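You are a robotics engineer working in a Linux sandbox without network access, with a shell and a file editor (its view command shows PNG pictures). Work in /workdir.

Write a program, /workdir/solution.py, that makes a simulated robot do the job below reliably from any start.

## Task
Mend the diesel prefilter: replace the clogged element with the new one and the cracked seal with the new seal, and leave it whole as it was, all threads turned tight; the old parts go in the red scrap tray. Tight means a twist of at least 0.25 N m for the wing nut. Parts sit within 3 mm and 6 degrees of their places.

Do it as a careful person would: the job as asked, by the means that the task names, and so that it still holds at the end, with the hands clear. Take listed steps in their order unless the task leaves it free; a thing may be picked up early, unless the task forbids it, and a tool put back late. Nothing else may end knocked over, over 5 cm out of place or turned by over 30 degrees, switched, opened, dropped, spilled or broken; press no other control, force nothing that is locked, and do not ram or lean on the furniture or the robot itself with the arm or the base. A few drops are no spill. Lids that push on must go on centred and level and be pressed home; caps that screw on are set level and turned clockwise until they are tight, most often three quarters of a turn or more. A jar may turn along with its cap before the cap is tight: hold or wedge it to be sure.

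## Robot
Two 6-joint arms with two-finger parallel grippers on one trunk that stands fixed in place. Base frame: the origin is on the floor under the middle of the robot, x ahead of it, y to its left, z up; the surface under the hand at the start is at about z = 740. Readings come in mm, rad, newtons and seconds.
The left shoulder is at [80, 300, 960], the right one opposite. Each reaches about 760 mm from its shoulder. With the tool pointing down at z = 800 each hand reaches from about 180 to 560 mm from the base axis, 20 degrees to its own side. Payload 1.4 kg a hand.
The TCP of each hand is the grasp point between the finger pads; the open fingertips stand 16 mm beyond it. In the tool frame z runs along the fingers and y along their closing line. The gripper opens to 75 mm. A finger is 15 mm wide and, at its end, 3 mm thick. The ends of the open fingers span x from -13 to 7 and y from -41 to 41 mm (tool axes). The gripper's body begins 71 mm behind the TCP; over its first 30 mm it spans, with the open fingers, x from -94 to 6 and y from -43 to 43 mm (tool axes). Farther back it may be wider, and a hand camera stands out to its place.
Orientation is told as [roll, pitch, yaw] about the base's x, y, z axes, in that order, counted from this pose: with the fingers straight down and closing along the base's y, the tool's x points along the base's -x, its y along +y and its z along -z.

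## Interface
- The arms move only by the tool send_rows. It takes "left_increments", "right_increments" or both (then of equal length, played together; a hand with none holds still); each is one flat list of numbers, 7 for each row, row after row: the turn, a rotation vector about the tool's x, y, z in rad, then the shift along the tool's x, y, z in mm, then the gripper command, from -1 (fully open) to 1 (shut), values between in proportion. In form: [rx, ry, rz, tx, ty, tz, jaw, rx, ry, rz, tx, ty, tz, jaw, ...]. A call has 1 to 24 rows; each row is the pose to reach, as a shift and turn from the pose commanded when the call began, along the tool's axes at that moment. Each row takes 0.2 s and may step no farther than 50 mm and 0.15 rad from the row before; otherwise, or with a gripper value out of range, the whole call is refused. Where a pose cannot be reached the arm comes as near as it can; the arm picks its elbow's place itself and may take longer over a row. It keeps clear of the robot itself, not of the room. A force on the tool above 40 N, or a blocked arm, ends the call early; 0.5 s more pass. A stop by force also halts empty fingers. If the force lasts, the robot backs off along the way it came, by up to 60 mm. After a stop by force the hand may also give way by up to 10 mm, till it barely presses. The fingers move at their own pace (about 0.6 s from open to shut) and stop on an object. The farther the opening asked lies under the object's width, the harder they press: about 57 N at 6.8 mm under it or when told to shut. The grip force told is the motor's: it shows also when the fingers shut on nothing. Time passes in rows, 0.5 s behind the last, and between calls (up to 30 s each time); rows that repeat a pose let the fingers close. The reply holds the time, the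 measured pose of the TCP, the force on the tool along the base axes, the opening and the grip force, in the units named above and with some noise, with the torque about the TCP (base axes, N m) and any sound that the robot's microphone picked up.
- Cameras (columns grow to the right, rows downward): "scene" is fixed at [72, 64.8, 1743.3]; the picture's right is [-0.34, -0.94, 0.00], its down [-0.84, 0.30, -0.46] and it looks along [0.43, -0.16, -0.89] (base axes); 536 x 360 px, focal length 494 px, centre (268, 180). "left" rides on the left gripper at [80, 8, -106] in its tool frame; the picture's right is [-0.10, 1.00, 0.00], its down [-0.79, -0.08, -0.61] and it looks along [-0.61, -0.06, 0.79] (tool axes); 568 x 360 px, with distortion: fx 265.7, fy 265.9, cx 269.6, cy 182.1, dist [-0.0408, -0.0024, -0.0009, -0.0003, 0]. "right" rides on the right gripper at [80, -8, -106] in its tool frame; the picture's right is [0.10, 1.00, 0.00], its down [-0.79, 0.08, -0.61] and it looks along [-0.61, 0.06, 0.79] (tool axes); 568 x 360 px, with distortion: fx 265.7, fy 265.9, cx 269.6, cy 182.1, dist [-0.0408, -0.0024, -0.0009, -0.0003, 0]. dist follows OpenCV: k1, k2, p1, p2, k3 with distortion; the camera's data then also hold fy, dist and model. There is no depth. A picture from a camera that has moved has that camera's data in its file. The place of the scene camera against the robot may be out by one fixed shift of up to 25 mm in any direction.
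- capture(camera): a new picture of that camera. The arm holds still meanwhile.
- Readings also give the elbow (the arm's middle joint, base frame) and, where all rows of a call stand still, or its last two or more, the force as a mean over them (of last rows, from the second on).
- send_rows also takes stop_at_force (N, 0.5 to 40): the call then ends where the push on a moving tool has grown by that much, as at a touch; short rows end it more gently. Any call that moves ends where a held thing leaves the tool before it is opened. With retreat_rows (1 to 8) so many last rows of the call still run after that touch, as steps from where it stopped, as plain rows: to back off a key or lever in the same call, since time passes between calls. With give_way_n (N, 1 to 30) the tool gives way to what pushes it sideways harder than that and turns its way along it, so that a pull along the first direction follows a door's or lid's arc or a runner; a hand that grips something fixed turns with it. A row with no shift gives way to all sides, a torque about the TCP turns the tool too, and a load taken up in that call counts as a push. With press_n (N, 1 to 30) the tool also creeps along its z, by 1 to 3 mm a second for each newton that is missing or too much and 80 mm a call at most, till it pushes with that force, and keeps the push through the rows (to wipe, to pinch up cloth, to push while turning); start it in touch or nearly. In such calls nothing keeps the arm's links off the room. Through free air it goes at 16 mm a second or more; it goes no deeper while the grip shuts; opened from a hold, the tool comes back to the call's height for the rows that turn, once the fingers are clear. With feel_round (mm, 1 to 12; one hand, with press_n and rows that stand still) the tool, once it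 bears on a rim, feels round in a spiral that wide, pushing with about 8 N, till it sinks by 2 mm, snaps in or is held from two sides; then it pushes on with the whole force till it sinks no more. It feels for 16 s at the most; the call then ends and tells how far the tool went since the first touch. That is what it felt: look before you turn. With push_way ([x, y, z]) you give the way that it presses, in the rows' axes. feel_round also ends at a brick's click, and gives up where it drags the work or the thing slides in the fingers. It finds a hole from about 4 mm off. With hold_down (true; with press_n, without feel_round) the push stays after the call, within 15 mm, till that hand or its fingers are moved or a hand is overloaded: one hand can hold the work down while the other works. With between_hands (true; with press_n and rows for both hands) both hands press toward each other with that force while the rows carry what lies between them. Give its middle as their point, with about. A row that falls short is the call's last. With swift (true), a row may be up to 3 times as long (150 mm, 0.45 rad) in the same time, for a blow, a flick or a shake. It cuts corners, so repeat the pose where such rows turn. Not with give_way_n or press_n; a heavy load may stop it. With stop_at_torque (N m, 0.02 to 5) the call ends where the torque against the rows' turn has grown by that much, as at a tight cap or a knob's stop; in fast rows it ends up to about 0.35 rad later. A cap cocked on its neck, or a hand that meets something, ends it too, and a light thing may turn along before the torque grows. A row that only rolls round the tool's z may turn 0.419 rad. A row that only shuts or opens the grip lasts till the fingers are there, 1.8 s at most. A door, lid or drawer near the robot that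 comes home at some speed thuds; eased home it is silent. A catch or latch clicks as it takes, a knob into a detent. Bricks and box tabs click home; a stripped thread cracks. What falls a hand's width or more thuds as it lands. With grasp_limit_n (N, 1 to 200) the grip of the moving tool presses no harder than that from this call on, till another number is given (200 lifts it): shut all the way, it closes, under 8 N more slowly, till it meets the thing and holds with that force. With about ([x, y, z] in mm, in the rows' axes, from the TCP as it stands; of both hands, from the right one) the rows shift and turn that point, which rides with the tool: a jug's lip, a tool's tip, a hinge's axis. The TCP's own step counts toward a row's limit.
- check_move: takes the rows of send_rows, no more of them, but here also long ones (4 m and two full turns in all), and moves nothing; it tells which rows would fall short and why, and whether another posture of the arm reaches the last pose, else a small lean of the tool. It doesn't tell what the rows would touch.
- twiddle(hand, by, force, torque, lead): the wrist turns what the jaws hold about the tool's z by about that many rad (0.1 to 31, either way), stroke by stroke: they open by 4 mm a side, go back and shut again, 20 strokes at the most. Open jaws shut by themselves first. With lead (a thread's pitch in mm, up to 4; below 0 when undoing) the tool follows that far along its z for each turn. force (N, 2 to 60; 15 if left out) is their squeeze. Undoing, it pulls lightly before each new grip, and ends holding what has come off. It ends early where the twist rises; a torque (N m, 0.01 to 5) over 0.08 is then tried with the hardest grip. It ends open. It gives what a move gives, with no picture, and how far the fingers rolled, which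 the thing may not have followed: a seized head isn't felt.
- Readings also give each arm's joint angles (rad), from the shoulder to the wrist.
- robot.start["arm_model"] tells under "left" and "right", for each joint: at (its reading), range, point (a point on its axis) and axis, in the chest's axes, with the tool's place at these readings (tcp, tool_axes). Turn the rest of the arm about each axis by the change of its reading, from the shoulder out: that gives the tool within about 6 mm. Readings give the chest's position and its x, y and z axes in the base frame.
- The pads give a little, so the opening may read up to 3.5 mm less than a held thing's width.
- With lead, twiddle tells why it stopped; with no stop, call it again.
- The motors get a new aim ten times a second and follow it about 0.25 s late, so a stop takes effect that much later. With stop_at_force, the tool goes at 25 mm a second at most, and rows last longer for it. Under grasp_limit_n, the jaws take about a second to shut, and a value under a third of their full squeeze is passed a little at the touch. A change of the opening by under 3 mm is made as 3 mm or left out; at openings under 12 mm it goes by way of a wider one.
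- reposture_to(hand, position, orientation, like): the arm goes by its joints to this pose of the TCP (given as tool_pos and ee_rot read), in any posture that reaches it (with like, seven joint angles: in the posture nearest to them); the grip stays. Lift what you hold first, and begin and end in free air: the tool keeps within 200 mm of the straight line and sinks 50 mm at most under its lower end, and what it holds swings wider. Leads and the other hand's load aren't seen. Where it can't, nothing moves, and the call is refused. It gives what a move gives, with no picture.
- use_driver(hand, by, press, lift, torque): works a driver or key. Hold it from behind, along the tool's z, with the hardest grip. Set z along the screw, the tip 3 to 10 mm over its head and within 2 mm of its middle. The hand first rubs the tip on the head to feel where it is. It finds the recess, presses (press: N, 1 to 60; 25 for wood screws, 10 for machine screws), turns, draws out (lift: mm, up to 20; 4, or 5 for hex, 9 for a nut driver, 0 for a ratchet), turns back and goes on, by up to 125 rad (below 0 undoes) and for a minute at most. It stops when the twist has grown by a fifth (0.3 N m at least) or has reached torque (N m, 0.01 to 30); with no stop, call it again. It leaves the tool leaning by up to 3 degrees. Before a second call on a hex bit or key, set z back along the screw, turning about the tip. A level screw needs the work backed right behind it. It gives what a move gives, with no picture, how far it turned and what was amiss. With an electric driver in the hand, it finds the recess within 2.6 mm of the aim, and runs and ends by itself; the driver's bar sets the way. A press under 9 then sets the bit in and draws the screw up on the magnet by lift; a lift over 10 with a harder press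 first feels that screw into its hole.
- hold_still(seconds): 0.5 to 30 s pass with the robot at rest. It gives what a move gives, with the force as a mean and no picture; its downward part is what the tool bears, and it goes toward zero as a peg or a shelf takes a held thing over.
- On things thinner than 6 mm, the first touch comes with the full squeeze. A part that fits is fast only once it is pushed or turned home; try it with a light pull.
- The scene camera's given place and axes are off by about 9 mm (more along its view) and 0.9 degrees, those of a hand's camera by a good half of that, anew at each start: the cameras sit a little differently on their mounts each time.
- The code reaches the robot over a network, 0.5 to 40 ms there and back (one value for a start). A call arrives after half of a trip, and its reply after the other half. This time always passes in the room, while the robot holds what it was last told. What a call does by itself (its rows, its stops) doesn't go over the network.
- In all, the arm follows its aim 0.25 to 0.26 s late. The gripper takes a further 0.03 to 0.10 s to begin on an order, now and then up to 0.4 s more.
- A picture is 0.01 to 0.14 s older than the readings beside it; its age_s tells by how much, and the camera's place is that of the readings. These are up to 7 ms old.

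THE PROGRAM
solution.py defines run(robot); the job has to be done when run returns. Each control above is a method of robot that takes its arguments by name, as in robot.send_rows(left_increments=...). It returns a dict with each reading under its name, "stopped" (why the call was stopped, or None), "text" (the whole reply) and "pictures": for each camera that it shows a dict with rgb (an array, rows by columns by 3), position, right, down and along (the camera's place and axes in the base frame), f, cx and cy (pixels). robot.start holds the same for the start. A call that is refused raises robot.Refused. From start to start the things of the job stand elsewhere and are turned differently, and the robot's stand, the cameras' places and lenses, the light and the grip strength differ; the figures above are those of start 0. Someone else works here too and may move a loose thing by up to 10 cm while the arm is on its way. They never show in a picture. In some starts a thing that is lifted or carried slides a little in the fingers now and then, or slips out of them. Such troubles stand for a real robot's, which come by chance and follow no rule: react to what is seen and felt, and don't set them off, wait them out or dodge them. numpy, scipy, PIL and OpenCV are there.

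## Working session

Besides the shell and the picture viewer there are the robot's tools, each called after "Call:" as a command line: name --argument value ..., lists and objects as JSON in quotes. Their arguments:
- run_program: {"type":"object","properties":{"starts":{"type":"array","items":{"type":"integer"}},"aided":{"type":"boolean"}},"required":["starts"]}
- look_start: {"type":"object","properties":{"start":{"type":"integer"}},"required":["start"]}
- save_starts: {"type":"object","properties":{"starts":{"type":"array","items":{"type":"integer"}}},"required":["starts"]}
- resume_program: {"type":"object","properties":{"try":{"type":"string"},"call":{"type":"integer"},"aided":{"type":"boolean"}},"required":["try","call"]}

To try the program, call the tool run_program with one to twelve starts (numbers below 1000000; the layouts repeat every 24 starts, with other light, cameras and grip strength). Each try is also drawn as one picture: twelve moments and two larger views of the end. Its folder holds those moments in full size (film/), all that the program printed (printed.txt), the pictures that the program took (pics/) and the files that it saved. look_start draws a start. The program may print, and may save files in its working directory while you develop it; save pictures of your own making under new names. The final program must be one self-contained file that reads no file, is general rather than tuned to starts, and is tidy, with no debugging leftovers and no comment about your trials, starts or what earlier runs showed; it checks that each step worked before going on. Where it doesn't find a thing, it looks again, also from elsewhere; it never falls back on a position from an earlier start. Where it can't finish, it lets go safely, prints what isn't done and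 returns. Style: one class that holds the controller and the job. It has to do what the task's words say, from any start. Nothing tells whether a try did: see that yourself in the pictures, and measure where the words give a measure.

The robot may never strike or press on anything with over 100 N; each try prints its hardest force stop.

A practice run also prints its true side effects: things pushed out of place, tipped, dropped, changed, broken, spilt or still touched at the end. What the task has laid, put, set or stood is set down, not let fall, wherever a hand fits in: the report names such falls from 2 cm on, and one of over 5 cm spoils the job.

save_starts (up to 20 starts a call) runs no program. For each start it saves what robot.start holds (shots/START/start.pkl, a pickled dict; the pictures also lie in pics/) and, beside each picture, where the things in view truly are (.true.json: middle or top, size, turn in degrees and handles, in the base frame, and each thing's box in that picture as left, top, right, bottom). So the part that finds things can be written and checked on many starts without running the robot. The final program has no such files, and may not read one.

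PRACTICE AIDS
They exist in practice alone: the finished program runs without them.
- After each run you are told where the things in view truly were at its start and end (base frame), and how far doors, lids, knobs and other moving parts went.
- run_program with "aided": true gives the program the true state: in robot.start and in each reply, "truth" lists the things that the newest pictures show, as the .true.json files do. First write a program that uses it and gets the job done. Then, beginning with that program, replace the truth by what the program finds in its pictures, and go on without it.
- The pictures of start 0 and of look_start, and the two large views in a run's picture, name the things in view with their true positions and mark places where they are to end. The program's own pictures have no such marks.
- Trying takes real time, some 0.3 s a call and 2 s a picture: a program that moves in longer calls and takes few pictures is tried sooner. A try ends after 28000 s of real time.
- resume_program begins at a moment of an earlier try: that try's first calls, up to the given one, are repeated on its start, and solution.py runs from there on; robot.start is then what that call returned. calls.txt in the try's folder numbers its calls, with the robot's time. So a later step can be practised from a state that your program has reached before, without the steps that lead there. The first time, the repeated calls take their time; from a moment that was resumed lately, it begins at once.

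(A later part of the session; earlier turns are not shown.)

```bash
cd /workdir && cat src/60_handle.py src/90_run.py
```

```text
    # ------------------------------------------------------------ picking and placing

    def lower(self, arm, goal, tolerance=1.0, point=(0, 0, 0), short=10):
        """Come down on a pose: settle just short of it, between the fingers' planes, then go on."""
        start = self.goal_tool(arm)
        stopped = self.glide(arm, self.backed_off(goal, short), 15)
        if stopped or np.linalg.norm(gap(self.tool(arm), self.goal_tool(arm))[:3]) > 15:
            self.glide(arm, start)
            raise Setback("something is in the hand's way")
        self.settle(arm, self.backed_off(goal, short), tolerance, point)

    @staticmethod
    def backed_off(tool, by):
        return shifted(by * unit(Z - tool[2, 1] * tool[:3, 1])) @ tool

    def withdraw(self, arm, top):
        """Take the open fingers off a part, and rise to a pose above it."""
        self.glide(arm, self.backed_off(self.tool(arm), 16), 15)
        self.glide(arm, top, 25)

    def pick(self, name, plan):
        """Look closely at a part, grip it and lift it clear."""
        arm, grip, on_stud = plan.arm, plan.grip, self.on_stud(name)
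        before = self.things[name]
        top = self.way_out(plan.start, plan.start @ grip.tool)[-1]
        self.travel(arm, top, grip.gape)
        view = self.look_round(arm)
        if not on_stud:
            there = self.measure(view, name) and np.linalg.norm(gap(before, self.things[name])[:3]) < 12
            if not (self.review(view, but=[name]) and there):
                raise Setback(f"the {name} or something near it has moved")
        spin = np.linalg.inv(before) @ plan.start
        tool = self.things[name] @ spin @ grip.tool
        try:
            self.lower(arm, tool, short=14)
            self.insist(self.glide(arm, shifted(-4 * grip.backed * Z) @ tool, 8))
            if not grip.backed:
                within = 1.4 if name in RINGS else 2.5
                self.settle(arm, tool, within, 11 * Z, within, tries=3)
            opening = self.jaws(arm, 0, grasp_limit_n=grip.force)
            if abs(opening - grip.width) > 3:
                raise Setback(f"the fingers did not get hold of the {name}")
        except Setback:
            self.jaws(arm, grip.gape)
            self.withdraw(arm, top)
            raise
        hold, held = np.linalg.inv(grip.tool), self.tool(arm)
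        off = (np.linalg.inv(held) @ self.things.pop(name) - hold)[:3, 3]
        arm.load, arm.grip, arm.hold = name, grip, shifted(off * (1, 0, 1)) @ hold
        self.insist(self.glide(arm, shifted((top[2, 3] - held[2, 3]) * Z) @ held, 14))
        self.trim(arm)

    def check_load(self, arm, view):
        """Measure how the part sits in the fingers: much as before, or slid and swung between them."""
        def slid(change):
            return shifted(10 * Z) @ change @ shifted(-10 * Z) @ arm.hold

        name, tool = arm.load, self.view_tool(view)
        sizes = (1.5, 0.4, 1.5, 0.05, 0.05, 0.03) if name in RINGS else (1.5, 0.4, 1.5, 0.01, 0.05, 0.01)
        root = 100 * gap(arm.hold, slid(step(np.diag(sizes) / 100)))
        pose, doubt = tool @ arm.hold, root.T @ root
        near = self.recognise(view, name, pose, doubt, pose)
        starts = [None, near.pose]
        if near.share < 0.75:
            swings, drops = grid([-0.2, 0, 0.2], np.arange(0, SHAPES[name].bounds[1][2] / 3.5, 5)).T
            starts += list(tool @ slid(turned(Y, swings)) @ shifted(np.outer(drops, -Z)))
        far = self.best(self.recognise(view, name, pose, 16 * doubt, start) for start in starts)
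        fit = far if far.merit > near.merit + 0.06 else near
        if fit.share > 0.5 and fit.count > 15:
            arm.hold = np.linalg.inv(tool) @ fit.pose

    def bring_over(self, arm, places, costs):
        """Carry the load over the best of these places. Returns that place, or None."""
        for _ in range(4):
            tool = np.linalg.inv(arm.hold)
            place = self.best_stance(arm, arm.load, tool, arm.grip.gape, places, costs)[1]
            if place is None:
                return None
            self.travel(arm, self.way_out(place, place @ tool)[-1])
            view = self.look_round(arm)
            self.check_load(arm, view)
            if not self.review(view):
                raise Setback("something has moved near the place")
            if np.linalg.norm(gap(np.eye(4), arm.hold @ tool) / np.repeat([5, 0.1], 3)) < 1:
                return place
        raise Setback(f"the {arm.load} does not sit still in the fingers")

    def let_go(self, arm, place, top):
        """Release the load where it stands, and rise."""
        if np.linalg.norm(gap(self.tool(arm), self.goal_tool(arm))[:3]) > 2 or arm.load == "bowl":
            self.retrim(arm, np.zeros(6))
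            self.glide(arm, shifted(-0.5 * Z) @ self.tool(arm))
        self.things[arm.load], arm.load = place, None
        self.jaws(arm, arm.grip.gape)
        self.withdraw(arm, top)

    def set_down(self, arm, place, floor):
        """Stand the load on the bench or in the tray, from just above. A slight lean rights itself."""
        tool, top = place @ np.linalg.inv(arm.hold), self.goal_tool(arm)
        self.lower(arm, tool, 2.5)
        self.insist(self.glide(arm, shifted((-1 if arm.load in RINGS else -4) * Z) @ tool, 6))
        if lean(place) < 1:
            place = frame(bearing(place[:3, 0]) * Z, place[:3, 3])
        lowest = carry(place, SHAPES[arm.load].shell)[:, 2].min()
        self.let_go(arm, shifted((floor - lowest) * Z) @ place, top)

    def check_nut(self, arm):
        """Measure the held nut as it bears on the stud: if it seems too high, it is farther from the camera."""
        self.check_load(arm, self.look_round(arm))
        tool, ray = self.tool(arm), (arm.hold - arm.mount)[:3, 3]
        error = min(BENCH + STUD_TOP + 0.5 - (tool @ arm.hold)[2, 3], 0)
        arm.hold = shifted(ray * error / (tool[2, :3] @ ray)) @ arm.hold

    def thread_on(self, arm, place):
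        """Lower the load over the stud, centring it before each narrow spot."""
        name, top = arm.load, self.goal_tool(arm)
        gates, end = GATES[name]

        def tool_at(foot):
            return shifted(aside + (foot - end) * Z) @ place @ np.linalg.inv(arm.hold)

        ahead, aside = unit(np.cross(top[:3, 1], Z)), 0
        self.settle(arm, tool_at(STUD_TOP + 14), 4, arm.hold[:3, 3], 8)
        for foot, mouth in gates:
            for attempt, aside in enumerate(np.outer((0, 0, 2, -2, 4, -4), ahead)):
                self.insist(self.glide(arm, tool_at(foot + 7), 14))
                if attempt or foot < STUD_TOP - 20:
                    self.check_load(arm, self.look_round(arm))
                self.settle(arm, tool_at(foot + 5), 0.6, carry(arm.hold, mouth * Z)[0], tries=4)
                deepest = foot - 12 if foot > end + 20 else end
                self.glide(arm, tool_at(deepest - 4 * (deepest == end and name not in RINGS)), 6)
                if name == "nut":
                    self.check_nut(arm)
                off = (self.tool(arm) @ arm.hold - place)[:3, 3] - (deepest - end) * Z
                if off[2] < np.clip((foot - deepest) / 2, 3.5, 6) and (name != "nut" or np.hypot(*off[:2]) < 2.2):
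                    break
            else:
                self.glide(arm, top, 14)
                raise Setback(f"the {name} does not go over the stud")
        if name in RINGS:
            self.settle(arm, tool_at(end), 0.7, arm.hold[:3, 3], 2, tries=4)
        elif deepest > end:
            self.insist(self.glide(arm, tool_at(end - 4), 8))
        self.let_go(arm, place, top)

    def arrived(self, name, goal):
        """Whether a part, as last seen, lies where it should."""
        pose = self.things[name]
        if goal == "tray":
            x, y, z = carry(np.linalg.inv(self.things["tray"]), self.middle(name))[0]
            return abs(x) < 50 and abs(y) < 80 and z < (20 if name in RINGS else 42)
        if goal == "bench":
            return distance(SHAPES["head"], carry(np.linalg.inv(self.things["head"]), self.middle(name)))[0] > 55
        off = gap(self.things["head"], pose)
        if name in RINGS:
            return np.hypot(*off[:2]) < 7 and lean(pose) < 0.4 and self.clasping(name, 1) is not None
        highest = GATES[name][1] + (3 if name == "nut" else 6.5)
        return np.hypot(*off[:2]) < 4 and off[2] < highest and lean(pose) < 0.2

    def holder(self, name):
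        return next((arm for arm in self.arms if arm.load == name), None)

    def transfer(self, name, goal):
        """Bring a part to the bench, the tray or the stud, by way of the bench if need be."""
        for _ in range(6):
            arm = self.holder(name)
            if goal == "tray" and (not arm or goal not in self.things):
                self.locate("tray")
            if not arm:
                self.locate(name)
                if self.arrived(name, goal):
                    return
                choices = self.destinations(name, self.middle(name), goal, self.fallen(name))
                plan = next(filter(None, (self.plan(name, where, *stances) for where, stances in choices)), None)
                if not plan:
                    raise Setback(f"no hand can get at the {name}")
                self.pick(name, plan)
                arm = plan.arm
            here = (self.tool(arm) @ arm.hold)[:3, 3]
            for where, stances in self.destinations(name, here, goal, arm.grip.makeshift, (0, 4, 10)):
                place = self.bring_over(arm, *stances)
                if place is not None:
                    break
            else:
                raise Setback(f"the {name} cannot be put down as it is held")
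            if where == "stud":
                self.thread_on(arm, place)
            else:
                self.set_down(arm, place, BENCH + TRAY_FLOOR * (where == "tray"))
        raise Setback(f"the {name} does not stay where it is put")


def run(robot):
    PrefilterMender(robot).mend()
```

```bash
cd /workdir && cat src/50_plan.py src/45_find.py
```

```text
    # ------------------------------------------------------------ planning

    def clearance(self, arm, joints, balls, but=(), worth=1.0):
        """For each set of joint angles: how far balls on the tool stay from everything known."""
        centres, radii = balls[:, :3], balls[:, 3]
        points = carry(self.true_pose(arm, arm.errors, joints + arm.slack, arm.play), centres)
        straight = self.true_pose(arm, arm.errors, joints * (1, 1, 1, 1, 0, 0), arm.play)
        points[:, :1] = carry(straight, arm.wrist - 70 * X)
        x, y, z = np.moveaxis(carry(self.forward(arm, joints), centres), -1, 0)
        from_body = np.min([np.hypot(np.maximum(x - BEAM_FRONT, 0), np.maximum(z - BEAM_TOP, 0)) - 20,
                            np.hypot(x - arm.shoulder[0], y - arm.shoulder[1]) - 68, x - MAST,
                            arm.side * y + OTHER_ARM], axis=0)
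        free = np.minimum(points[..., 2] - BENCH - radii, 3 * (from_body - radii) / worth)
        for name, pose in self.things.items():
            if name not in but:
                low, high = SHAPES[name].bounds
                local = (points - pose[:3, 3]) @ pose[:3, :3]
                beyond = np.maximum(low - local, local - high).max(-1) - radii
                near = beyond * worth < np.minimum((free * worth).min(1, keepdims=True), 80)
                apart = distance(SHAPES[name], local[near]) - np.broadcast_to(radii, near.shape)[near]
                free[near] = np.minimum(free[near], apart)
        return (free * worth).min(1)

    def strain(self, arm, ways, width, but=(), margin=2.0):
        """The cost of each way (a row of tool poses): infinite if out of reach or blocked.

        At work on a part the fingertips are placed most exactly, so their room is worth more.
        """
        joints, room = self.solve(arm, ways)
        room, cost, balls = room.min(1), np.full(len(ways), np.inf), gripper_balls(width)
        worth = np.interp(balls[:, 2], (-55, -14, 12), (1, 2, 5)) if but else 1.0
        for chunk in np.array_split(np.flatnonzero(room > 0.06), len(ways) // 200 + 1):
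            if len(chunk):
                free = self.clearance(arm, joints[chunk].reshape(-1, 6), balls, but, worth)
                free = free.reshape(len(chunk), -1).min(1) - margin
                cost[chunk] = np.where(free > 0, 20 / (np.abs(free) + 2) + 0.2 / room[chunk], np.inf)
        return cost + self.whim(len(cost))

    def whim(self, count=None):
        """A random cost that grows with each setback, so that a retry goes another way."""
        return self.setbacks * self.random.random(count)

    def within_reach(self, arm, poses):
        """The pose(s), leaning outward by as little as the arm needs to get there."""
        pivots = shifted(poses[..., :3, 3])
        axes = np.cross(unit((poses[..., :3, 3] - arm.shoulder) * (1, 1, 0)), Z)
        leaning = pivots @ turned(axes, np.arange(0, 0.5, 0.01)) @ np.linalg.inv(pivots) @ poses
        least = np.minimum(self.solve(arm, leaning)[1], 0.05).argmax(0)
        return np.take_along_axis(leaning, np.asarray(least)[None, ..., None, None], 0)[0]

    def way_out(self, places, tools):
        """Tool poses from a part's place upward, till the part is free of the stud or the bench."""
        over_stud = np.linalg.norm((places - self.things["head"])[..., :2, 3], axis=-1) < 20
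        lift = np.where(over_stud, BENCH + STUD_TOP + 14 - places[..., 2, 3], 45)
        return shifted(np.multiply.outer(np.multiply.outer(lift, [0, 0.15, 0.4, 0.7, 1]), Z)) @ tools[..., None, :, :]

    def best_stance(self, arm, name, tool, width, places, costs):
        """The cheapest of these places for a part, with the tool so on it, and its cost."""
        tools = places @ tool
        costs = costs + 3 * np.maximum(np.abs(tools[:, 2, 1]) - abs(tool[2, 1]), 0)
        best = np.inf, None
        for chunk in np.array_split(np.argsort(costs), len(costs) // 100 + 1):
            if costs[chunk[0]] + 1 < best[0]:
                ways = self.way_out(places[chunk], tools[chunk])
                cost = costs[chunk] + self.strain(arm, ways, width, [name], 0 if arm.load else 2)
                if cost.min() < best[0]:
                    best = cost.min(), places[chunk[cost.argmin()]]
        return best

    def spins(self, name, grip):
        """The poses that all mean the same place of a part, and their costs with this grip.

        A ring is best taken where it is highest, and upright only where it lies on something.
        """
        spins = SPINS if name != "nut" else SPINS[[0, 12] + self.fallen(name) * [1, 11, 13, 23]]
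        poses = self.things[name] @ turned(Z, spins)
        if name not in RINGS:
            return poses, np.zeros(len(poses))
        under = carry(poses, grid([1 - SEAL_RADIUS], [-9, 9], [-4]))
        height = under[..., 2].mean(1)
        free = np.min([under[..., 2].ravel() - BENCH] + [
            distance(SHAPES[other], carry(np.linalg.inv(pose), under.reshape(-1, 3)))
            for other, pose in self.things.items() if other != name], axis=0)
        backed = (free.reshape(-1, 2) < 0).all(1)
        return poses, np.where(backed == grip.backed, (height.max() - height) / 2, np.inf)

    def plan(self, name, where, places, costs):
        """The arm, grip and spin with which a part is best brought to one of these places."""
        best = SimpleNamespace(cost=np.inf)
        for grip, arm in product(GRIPS[name], self.fit_arms()):
            cost = grip.cost + arm.at_home + self.whim()
            if grip.makeshift and not self.fallen(name):
                cost += 30 if where == "bench" and not self.on_stud(name) else np.inf
            if cost < best.cost:
                taking, start = self.best_stance(arm, name, grip.tool, grip.gape, *self.spins(name, grip))
                cost += taking
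            if cost < best.cost:
                cost += self.best_stance(arm, name, grip.tool, grip.gape, places, costs)[0]
            if cost < best.cost:
                best = SimpleNamespace(cost=cost, arm=arm, grip=grip, start=start)
        return best if np.isfinite(best.cost) else None

    @staticmethod
    def stances(name, points, costs, tilts=(0,)):
        """The poses of a part put down on these points, at each spin and tilt, and their costs."""
        shape, tipped = SHAPES[name], turned(Y, np.array(tilts))
        lowest = carry(tipped, shape.shell)[..., 2].min(1, keepdims=True)
        tipped = shifted(carry(tipped, shape.middle)[:, 0] * (-1, -1, 0) - lowest * Z) @ tipped
        poses = shifted(points)[:, None, None] @ turned(Z, SPINS)[:, None] @ tipped
        costs = np.reshape(costs, (-1, 1, 1)) + 4 * np.abs(tilts)
        return poses.reshape(-1, 4, 4), np.broadcast_to(costs, poses.shape[:3]).ravel()

    def nearest_arm(self, point):
        return min(self.fit_arms(), key=lambda arm: np.hypot(*(point - arm.shoulder)[:2]))

    def parking(self, name, source, onward):
        """Free places on the bench between two points, with room for a hand, and their costs."""
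        points = grid(np.arange(240, 600, 15), np.arange(-480, 481, 15), [BENCH])
        cost = (np.linalg.norm(points - source, axis=1) + np.linalg.norm(points - onward, axis=1)) / 300
        cost += (np.maximum(300 - points[:, 0], 0) / 40) ** 2
        for end in (source, onward):
            out = np.linalg.norm((points - self.nearest_arm(end).shoulder)[:, :2], axis=1)
            cost += (np.maximum(np.abs(out - 360) - 80, 0) / 25) ** 2
        radius, _, height = SHAPES[name].bounds[1]
        for other, pose in self.things.items():
            if other != name:
                free = distance(SHAPES[other], carry(np.linalg.inv(pose), points + 5 * Z)) - radius
                wanted = 35 + 0.7 * min(max(height, SHAPES[other].bounds[1][2]), 92)
                cost += np.where(free > 25, (np.maximum(wanted - free, 0) / 25) ** 2, np.inf)
        bare = np.max([self.likeness(view, BARE_BENCH, shifted(points)) for view in self.surveys], axis=0)
        cost += 6 * np.maximum(0.7 - bare, 0)
        chosen = []
        for index in np.argsort(cost)[:150]:
            if len(chosen) < 6 and all(np.linalg.norm(points[index] - points[i]) > 40 for i in chosen):
                chosen.append(index)
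        return points[chosen], cost[chosen]

    def tray_places(self, name):
        """Free places in the tray, and their costs."""
        local = grid([-18, 0, 18], [-48, -24, 0, 24, 48], [TRAY_FLOOR])
        points = carry(self.things["tray"], local) * (1, 1, 0) + (BENCH + local) * Z
        cost = np.abs(local[:, 0]) / 60
        if name not in RINGS:
            cost += (48 - np.abs(local[:, 1])) / 30
        for other in set(GRIPS) & set(self.things) - {name}:
            apart = np.linalg.norm((points - self.middle(other))[:, :2], axis=1)
            cost += np.where(apart > 62, 120 / (apart + 60), np.inf)
        return points, cost

    def destinations(self, name, source, goal, fallen, gaps=(0,)):
        """Where a part may go, best first: its goal, or the bench, ever less upright.

        If it has to stay on its side, it is laid across the arm, where it is easily stood up.
        Where the fingers would meet the bench first, one of the gaps may be left under it.
        """
        if goal == "stud" and not fallen:
            yield goal, self.stances(name, carry(self.things["head"], GATES[name][1] * Z), 0)
        tilts = (0.15, 0.3, 0.45) if name in RINGS else (0,)
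        if goal == "tray":
            yield goal, self.stances(name, *self.tray_places(name), tilts + fallen * (1.57, -1.57))
        points, costs = self.parking(name, source, self.middle("tray" if goal == "tray" else "head"))
        parking = np.vstack([points + up * Z for up in gaps]), np.hstack([costs + 3 * up for up in gaps])
        yield "bench", self.stances(name, *parking, tilts)
        for tilt in (*np.linspace(0, SHAPES[name].steady, 4)[1:], 1.57, 1.9):
            poses, costs = self.stances(name, *parking, (tilt, -tilt))
            outward = bearing(poses[:, :3, 3] - self.nearest_arm(source).shoulder)
            askew = np.cos(bearing(poses[:, :3, 2]) - outward) - 0.3
            yield "bench", (poses, costs + 20 * askew ** 2 * (tilt > 1))

    def raised(self, arm, pose, balls, height):
        """Joint angles from a pose up to where all the balls are this high, drawn in if need be."""
        rise = BENCH + height - (carry(pose, balls[:, :3])[:, 2] - np.maximum(balls[:, 3], 0)).min()
        inward = unit((arm.shoulder - pose[:3, 3]) * (1, 1, 0))
        path = []
        for up in np.linspace(0, rise, int(max(rise, 0) / 40) + 2)[1:] if rise > 3 else []:
            joints, room = self.solve(arm, shifted(up * Z + np.outer(np.arange(0, 240, 15), inward)) @ pose)
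            path.append(np.clip(joints[np.argmax(np.minimum(room, 0.06))],
                                arm.limits[0] + 0.05, arm.limits[1] - 0.05))
        return path

    def route(self, arm, goal, width):
        """Rows of joint angles to a pose, over the top of things and slowly near them."""
        balls = gripper_balls(width)
        if arm.load:
            shell = carry(arm.hold, SHAPES[arm.load].shell)
            balls = np.r_[balls, np.c_[shell, np.zeros(len(shell))]]
        start, end, routes = self.goal_tool(arm), self.solve(arm, goal)[0], []
        between = frame((arm.goal[0] + end[0]) / 2 * Z, arm.shoulder) @ tool_pose([370, 0, 30], 0, 0.2)
        for first, second, arch in [(0, 0, 0), *product((110, 190), (110, 190), [0]), (220, 220, None),
                                    *product((0, 110, 190), (0, 110, 190), (0.15, 0.35))]:
            if arch and len(routes) > 1:
                break
            up = [arm.goal, *self.raised(arm, start, balls, first)]
            down = [*self.raised(arm, goal, balls, second)[::-1], end]
            middle = self.solve(arm, between)[0] if arch is None else (up[-1] + down[0]) / 2 - arch * np.eye(6)[1]
            path = np.vstack([arm.goal, self.paced(arm, np.array([*up[1:], middle, *down]), 7, 0.04)])
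            poses = self.true_pose(arm, arm.errors, path, arm.play)
            free = self.clearance(arm, path, balls)
            moves = np.diff(carry(poses, balls[::8, :3]), axis=0)
            lowest = carry(poses, balls[:, :3])[..., 2].min(1) - BENCH
            pace = np.clip(10 + 0.2 * free[1:], 10, np.where(lowest[1:] > 180, 40, 24))
            time = np.maximum(np.linalg.norm(moves, axis=2).max(1) / pace,
                              np.linalg.norm(gap(poses[:-1], poses[1:])[:, 3:], axis=1) / 0.115)
            sideways = np.linalg.norm(moves[..., :2], axis=2).max(1)
            cost = (time @ (1 + (np.maximum(25 - free[1:], 0) / 5) ** 2)
                    + sideways @ (lowest[1:] < 100) / 3)
            if free.min() > min(4, free[0] - 2, free[-1] - 2):
                routes.append((cost, path, time))
        if not routes:
            raise Setback("there is no free way for the hand")
        return self.rows_by_time(*min(routes, key=lambda route: route[0])[1:])

    def travel(self, arm, goal, width=None):
        """Bring the tool to a pose through free air, with the other arm out of the way."""
        for other in self.arms:
            if other is not arm:
                self.go_home(other)
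        width = arm.width if width is None or arm.load else width
        self.follow_route(arm, goal, width)

    def follow_route(self, arm, goal, width):
        self.trim(arm)
        arm.at_home, arm.trimmed = False, np.zeros(6)
        self.insist(self.send(arm, self.route(arm, goal, max(width, self.opening(arm))), width))

    def go_home(self, arm):
        if not arm.at_home:
            home = tool_pose([270, arm.side * 440, BENCH + 260], arm.side * 0.3, 0.2)
            self.follow_route(arm, home, arm.width)
            arm.at_home = True

    @staticmethod
    def insist(stopped):
        if stopped:
            raise Setback(f"a move was stopped: {stopped}")

    # ------------------------------------------------------------ finding

    def recognise(self, view, name, pose, doubt, start=None):
        """Fit a thing that is expected near a pose, first by its colours and then by its edges."""
        patches = SHAPES[name].looks(pose)
        if start is None:
            start = self.home_in(view, patches, pose, doubt)
        ray = np.r_[SHAPES[name].size_error * (np.linalg.inv(pose) @ self.camera(view))[:3, 3], 0, 0, 0]
        apparent = doubt + np.outer(ray, ray)
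        fit = self.align(view, lambda pose: self.visible_edges(view, name, pose), pose, apparent, start)
        fit.likeness = self.likeness(view, patches, fit.pose[None])[0]
        change = gap(pose, fit.pose)
        pull = np.linalg.solve(apparent, change)
        fit.pose = pose @ step(doubt @ pull)
        fit.merit = fit.likeness / 2 + fit.share * fit.count / (fit.count + 8) - 0.004 * change @ pull
        fit.sure = fit.likeness > 0.25 and fit.share > 0.6 and fit.count > 30
        fit.likely = fit.sure or (fit.likeness > 0.5 and fit.merit > 0.66)
        return fit

    @staticmethod
    def best(fits):
        return max(fits, key=lambda fit: fit.merit, default=None)

    def unexplained(self, view, name):
        """The view without the colours of those known things that look like this one."""
        free = np.ones(view.clear.shape, np.uint8)
        for other, pose in self.things.items():
            if other != name and SHAPES[name].colour in SHAPES[other].patches[:, 6]:
                for hull in SHAPES[other].hulls:
                    pixels = self.project(view, carry(np.linalg.inv(self.camera(view)) @ pose, hull))
                    cv2.fillConvexPoly(free, cv2.convexHull(np.round(pixels).astype(np.int32)), 0)
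        return SimpleNamespace(**{**vars(view), "colours": self.colours(view) * np.pad(free, 1)})

    def ground(self, name):
        """The points on which a thing may lie: on the bench, the filter's plate or the tray."""
        stride = SHAPES[name].stride
        places = grid(np.arange(150, 800, stride), np.arange(-620, 620, stride), [BENCH])
        if "leaflet" in self.things and name != "leaflet":
            x, y, _ = carry(np.linalg.inv(self.things["leaflet"] @ LEAFLET_FACE), places).T
            places = places[(x < -10) | (np.abs(y) > 220 + x)]
        for base in {"head", "tray"} & set(self.things) if name in GRIPS else ():
            middle, half = SHAPES[base].boxes[0]
            local = carry(np.linalg.inv(self.things[base] @ middle), places)
            places[(np.abs(local) < half)[:, :2].all(1), 2] += middle[2, 3] + half[2]
        return places

    def search(self, view, name):
        """Fits of a thing at the places on the bench where the view has its colours."""
        view = view if name == "head" else self.unexplained(view, name)
        shape, to_camera = SHAPES[name], np.linalg.inv(self.camera(view))
        unlike = np.uint8(self.colours(view)[shape.colour] < 0.2)
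        away = cv2.distanceTransform(unlike, cv2.DIST_L2, 3) / view.lens["f"]
        places, fits = self.ground(name), []
        for rest in shape.rests:
            middle = carry(rest, shape.middle)[0]
            points = carry(to_camera, places + middle * Z)
            pixels = (self.project(view, points) + 1.5).astype(int)
            inside = ((pixels > 0) & (pixels < np.array(away.shape[::-1]) - 1)).all(1)
            near = away[tuple(pixels[inside].T[::-1])] * points[inside, 2] < shape.hollow
            period = shape.symmetry if abs(rest[2, 2]) > 0.99 else 2 * np.pi
            yaws = np.arange(0, period + 1e-9, shape.yaw_stride)
            poses = (shifted(places[inside][near])[:, None] @ turned(Z, yaws)
                     @ shifted(middle * (-1, -1, 0)) @ rest).reshape(-1, 4, 4)
            merit = self.likeness(view, shape.looks(rest), poses)
            for _ in range(5):
                if not len(merit) or merit.max() < 0.15:
                    break
                pose = poses[merit.argmax()]
                merit[np.linalg.norm(poses[:, :3, 3] - pose[:3, 3], axis=1) < 5 * shape.stride] = -1
                doubt = spread((8, 8, 3 if lean(rest) < 1 else 1),
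                               (0.015, 0.015, 0.2 if period else 0.001), pose)
                if not view.arm.sightings:
                    doubt = spread(8, (0.05, 0.05, 0.1))
                fits.append(self.recognise(view, name, pose, doubt))
        return [fit for fit in fits if fit.likely]

    def spot(self, views, name):
        """Search whole views for a thing, and note its place. Returns whether it was found."""
        fit = self.best([fit for view in views for fit in self.search(view, name)])
        if fit:
            self.things[name] = fit.pose
        return fit is not None

    def measure(self, view, name):
        """Measure a thing afresh, close to where it was last seen. Returns whether it is there."""
        pose, shape = self.things[name], SHAPES[name]
        yaw = 0.1 if shape.symmetry or abs(pose[2, 2]) < 0.9 else 0.001
        height = 6 if name in RINGS else 0.5 if self.fallen(name) else 2
        fit = self.recognise(view, name, pose, spread((6, 6, height), (0.01, 0.01, yaw), pose))
        if name in GRIPS and fit.share < 0.85 and not (self.fallen(name) and fit.sure):
            askew = self.recognise(view, name, pose, spread(8, (0.25, 0.25, yaw), pose))
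            fit = askew if askew.sure and askew.merit > fit.merit + 0.12 else fit
        there = fit.likely if self.fallen(name) or name in ("tray", "old seal") else fit.sure
        if there:
            self.things[name] = fit.pose
        return there

    def ring_on_spigot(self, view, name, way, tilt, rise):
        """Fit a ring that leans this way on the spigot: the more it leans, the farther aside it lies."""
        pose = shifted(self.seat(name)[:3, 3]) @ turned(Z, way) @ frame(tilt * Y, (30 * tilt ** 2 - 3 * tilt, 0, rise))
        fit = self.recognise(view, name, pose, spread((0.7 + 3 * tilt, 0.7 + 3 * tilt, 2.5),
                                                      (0.06 + tilt / 8, 0.06 + tilt / 8, 0.001)))
        core = carry(np.linalg.inv(self.things["head"]) @ fit.pose, circle(SEAL_RADIUS, 3, 24))
        fit.merit -= 0.2 * lean(fit.pose) + 0.08 * max(0, -distance(SHAPES["head"], core).min())
        return fit

    def measure_on_stud(self, view, name):
        """Measure a part that has the stud through it. Returns whether it is there."""
        seat = self.seat(name)
        if name in RINGS:
            fit = self.best(self.ring_on_spigot(view, name, *trial) for trial in [
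                *product([0], [0], [0, 5, 10]), *product(SPINS[::3], [0.25, 0.5], [8])])
            fit = self.ring_on_spigot(view, name, bearing(fit.pose[:3, 2]), lean(fit.pose),
                                      np.clip((fit.pose - seat)[2, 3], 0, 11))
        else:
            doubt = spread((0.8, 0.8, 2), (0.01, 0.01, 0.001))
            if name == "nut":
                doubt = spread((0.8, 0.8, 4), (0.015, 0.015, 0.25))
                fit = self.best(self.recognise(view, name, seat @ frame(yaw * Z, 4 * Z), doubt)
                                for yaw in SPINS[:12:2])
                seat = frame(bearing(fit.pose[:3, 0]) * Z, seat[:3, 3])
            fit = self.best(self.recognise(view, name, pose, doubt, pose)
                            for pose in seat @ shifted(np.outer(range(0, 21, 4), Z)))
        there = fit.share > 0.55 and fit.count > 12 and fit.likeness > 0.05
        if not there and name not in RINGS:
            doubt = spread((4, 4, 5), (0.15, 0.15, 0.25))
            fit = self.best(self.recognise(view, name, seat @ frame(yaw * Z, 12 * Z), doubt)
                            for yaw in SPINS[:12:2])
            there = fit.sure
        if there:
            self.things[name] = fit.pose
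        return there

    def measure_rest(self, view):
        """Find the wooden rest by its edges, and so tell whether the new seal lies on it."""
        def at_height(height):
            ray = (seal - self.camera(view))[:3, 3]
            return shifted(ray * (BENCH + height - seal[2, 3]) / ray[2]) @ seal

        seal = self.things["new seal"]
        poses = shifted(at_height(12)[:3, 3] - 12 * Z) @ turned(Z, np.arange(0, np.pi, 0.15))
        if "rest" in self.things:
            poses = np.r_[poses, shifted(grid(*[range(-18, 19, 6)] * 2, [0])) @ self.things["rest"]]
        doubt = spread((3, 3, 0.5), (0.005, 0.005, 0.08))
        fit = max((self.recognise(view, "rest", pose, doubt, pose) for pose in poses),
                  key=lambda fit: fit.count)
        if fit.share > 0.6 and fit.count > 25:
            self.things["rest"] = fit.pose
        on_rest = "rest" in self.things and np.linalg.norm(self.middle("rest") - seal[:3, 3]) < 35
        if lean(seal) < 0.1 and abs(seal[2, 3] - BENCH - 12 * on_rest) < 7:
            self.things["new seal"] = at_height(12 * on_rest)

    def middle(self, name):
        return carry(self.things[name], SHAPES[name].middle)[0]

    def fallen(self, name):
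        return bool(lean(self.things[name]) > 0.4) and name not in RINGS

    def on_stud(self, name):
        return np.hypot(*(self.middle(name) - self.things["head"][:3, 3])[:2]) < 20

    def review(self, view, but=()):
        """Check that the loose things in view still lie where they did. Returns whether all do."""
        unmoved = True
        for name in list(self.things):
            if name in ("head", "rest", *but) or self.on_stud(name):
                continue
            pose = self.things[name]
            patches = SHAPES[name].looks(pose)
            if self.in_sight(view, carry(pose, patches[:, :3]), but=[name]).mean() < 0.85:
                continue
            near = self.home_in(view, patches, pose, spread(5, 0.02))
            if self.likeness(view, patches, near[None])[0] < 0.2 and self.spot([view], name):
                unmoved &= np.linalg.norm(gap(pose, self.things[name])[:3]) < 12
        return unmoved

    def look_at(self, point, name=None, distance=140, side=0.0):
        """A picture of a point from a free place, by the arm that has the better one."""
        turns, tilts = grid(np.arange(-4, 5) * 0.4, [-0.3, -0.05, 0.2, 0.45, 0.7]).T
        choices = []
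        for arm, farther in product(self.fit_arms(), (0, 60)):
            poses = (tool_pose(point, bearing(point - arm.shoulder) + turns, tilts)
                     @ shifted(-(distance + farther) * Z))
            cost = self.strain(arm, poses[:, None], OPEN, margin=20)
            cost += (turns - side) ** 2 + 4 * (tilts - 0.2) ** 2 + farther / 60 + 1.5 * arm.at_home
            around_it = point + circle(25, 0, 8)
            for index in np.flatnonzero(np.isfinite(cost)):
                eye = (poses[index] @ arm.mount)[:3, 3]
                cost[index] += 8 * self.hidden(eye, around_it, but=[name]).mean()
            choices.append((cost.min(), arm, poses[cost.argmin()]))
        cost, arm, pose = min(choices, key=lambda choice: choice[0])
        if not np.isfinite(cost):
            raise Setback("no camera can be brought over the place")
        self.travel(arm, pose, OPEN)
        return self.look_round(arm)

    def look_round(self, arm):
        """A picture with the hand at rest, tied to the filter's head if that is near."""
        self.jaws(arm, arm.width, 1)
        view = self.look(arm)
        if np.hypot(*(self.tool(arm) - self.things["head"])[:2, 3]) < 120:
            self.sight_head(view)
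        return view

    def confirm(self, name):
        """Take a close look at a thing, from one side after another. Returns whether it is there."""
        for side in (0, 1.2, -1.2):
            view = self.look_at(self.middle(name), name, side=side)
            if self.fallen(name):
                self.spot([view], name)
            if self.on_stud(name):
                if self.measure_on_stud(view, name):
                    return True
            elif self.measure(view, name):
                if name == "new seal":
                    self.measure_rest(view)
                self.review(view, but=[name])
                return True
            else:
                self.spot([view], name)
        self.last_seen = self.middle(name)
        del self.things[name]
        return False

    def locate(self, name):
        """Find a thing: where it was last seen, else on the stud, else anywhere on the bench."""
        if name in self.things and self.confirm(name):
            return
        if name in SEATS and np.hypot(*(self.last_seen - self.things["head"][:3, 3])[:2]) < 40:
            for side in (0, 1.2, -1.2) if name in RINGS else (0,):
                view = self.look_at(carry(self.seat(name), SHAPES[name].middle)[0], name, side=side)
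                if self.measure_on_stud(view, name) or self.spot([view], name) and self.confirm(name):
                    return
        places = grid([270, 480], [-400, -140, 140, 400], [BENCH])
        places = places[np.argsort(np.linalg.norm(places - self.last_seen, axis=1))]
        for side, place in [*product([0], places), *product([1.2, -1.2], places[:3])]:
            with suppress(Setback):
                if self.spot([self.look_at(place, None, 230, side)], name) and self.confirm(name):
                    return
        raise Setback(f"the {name} is nowhere to be seen")
```

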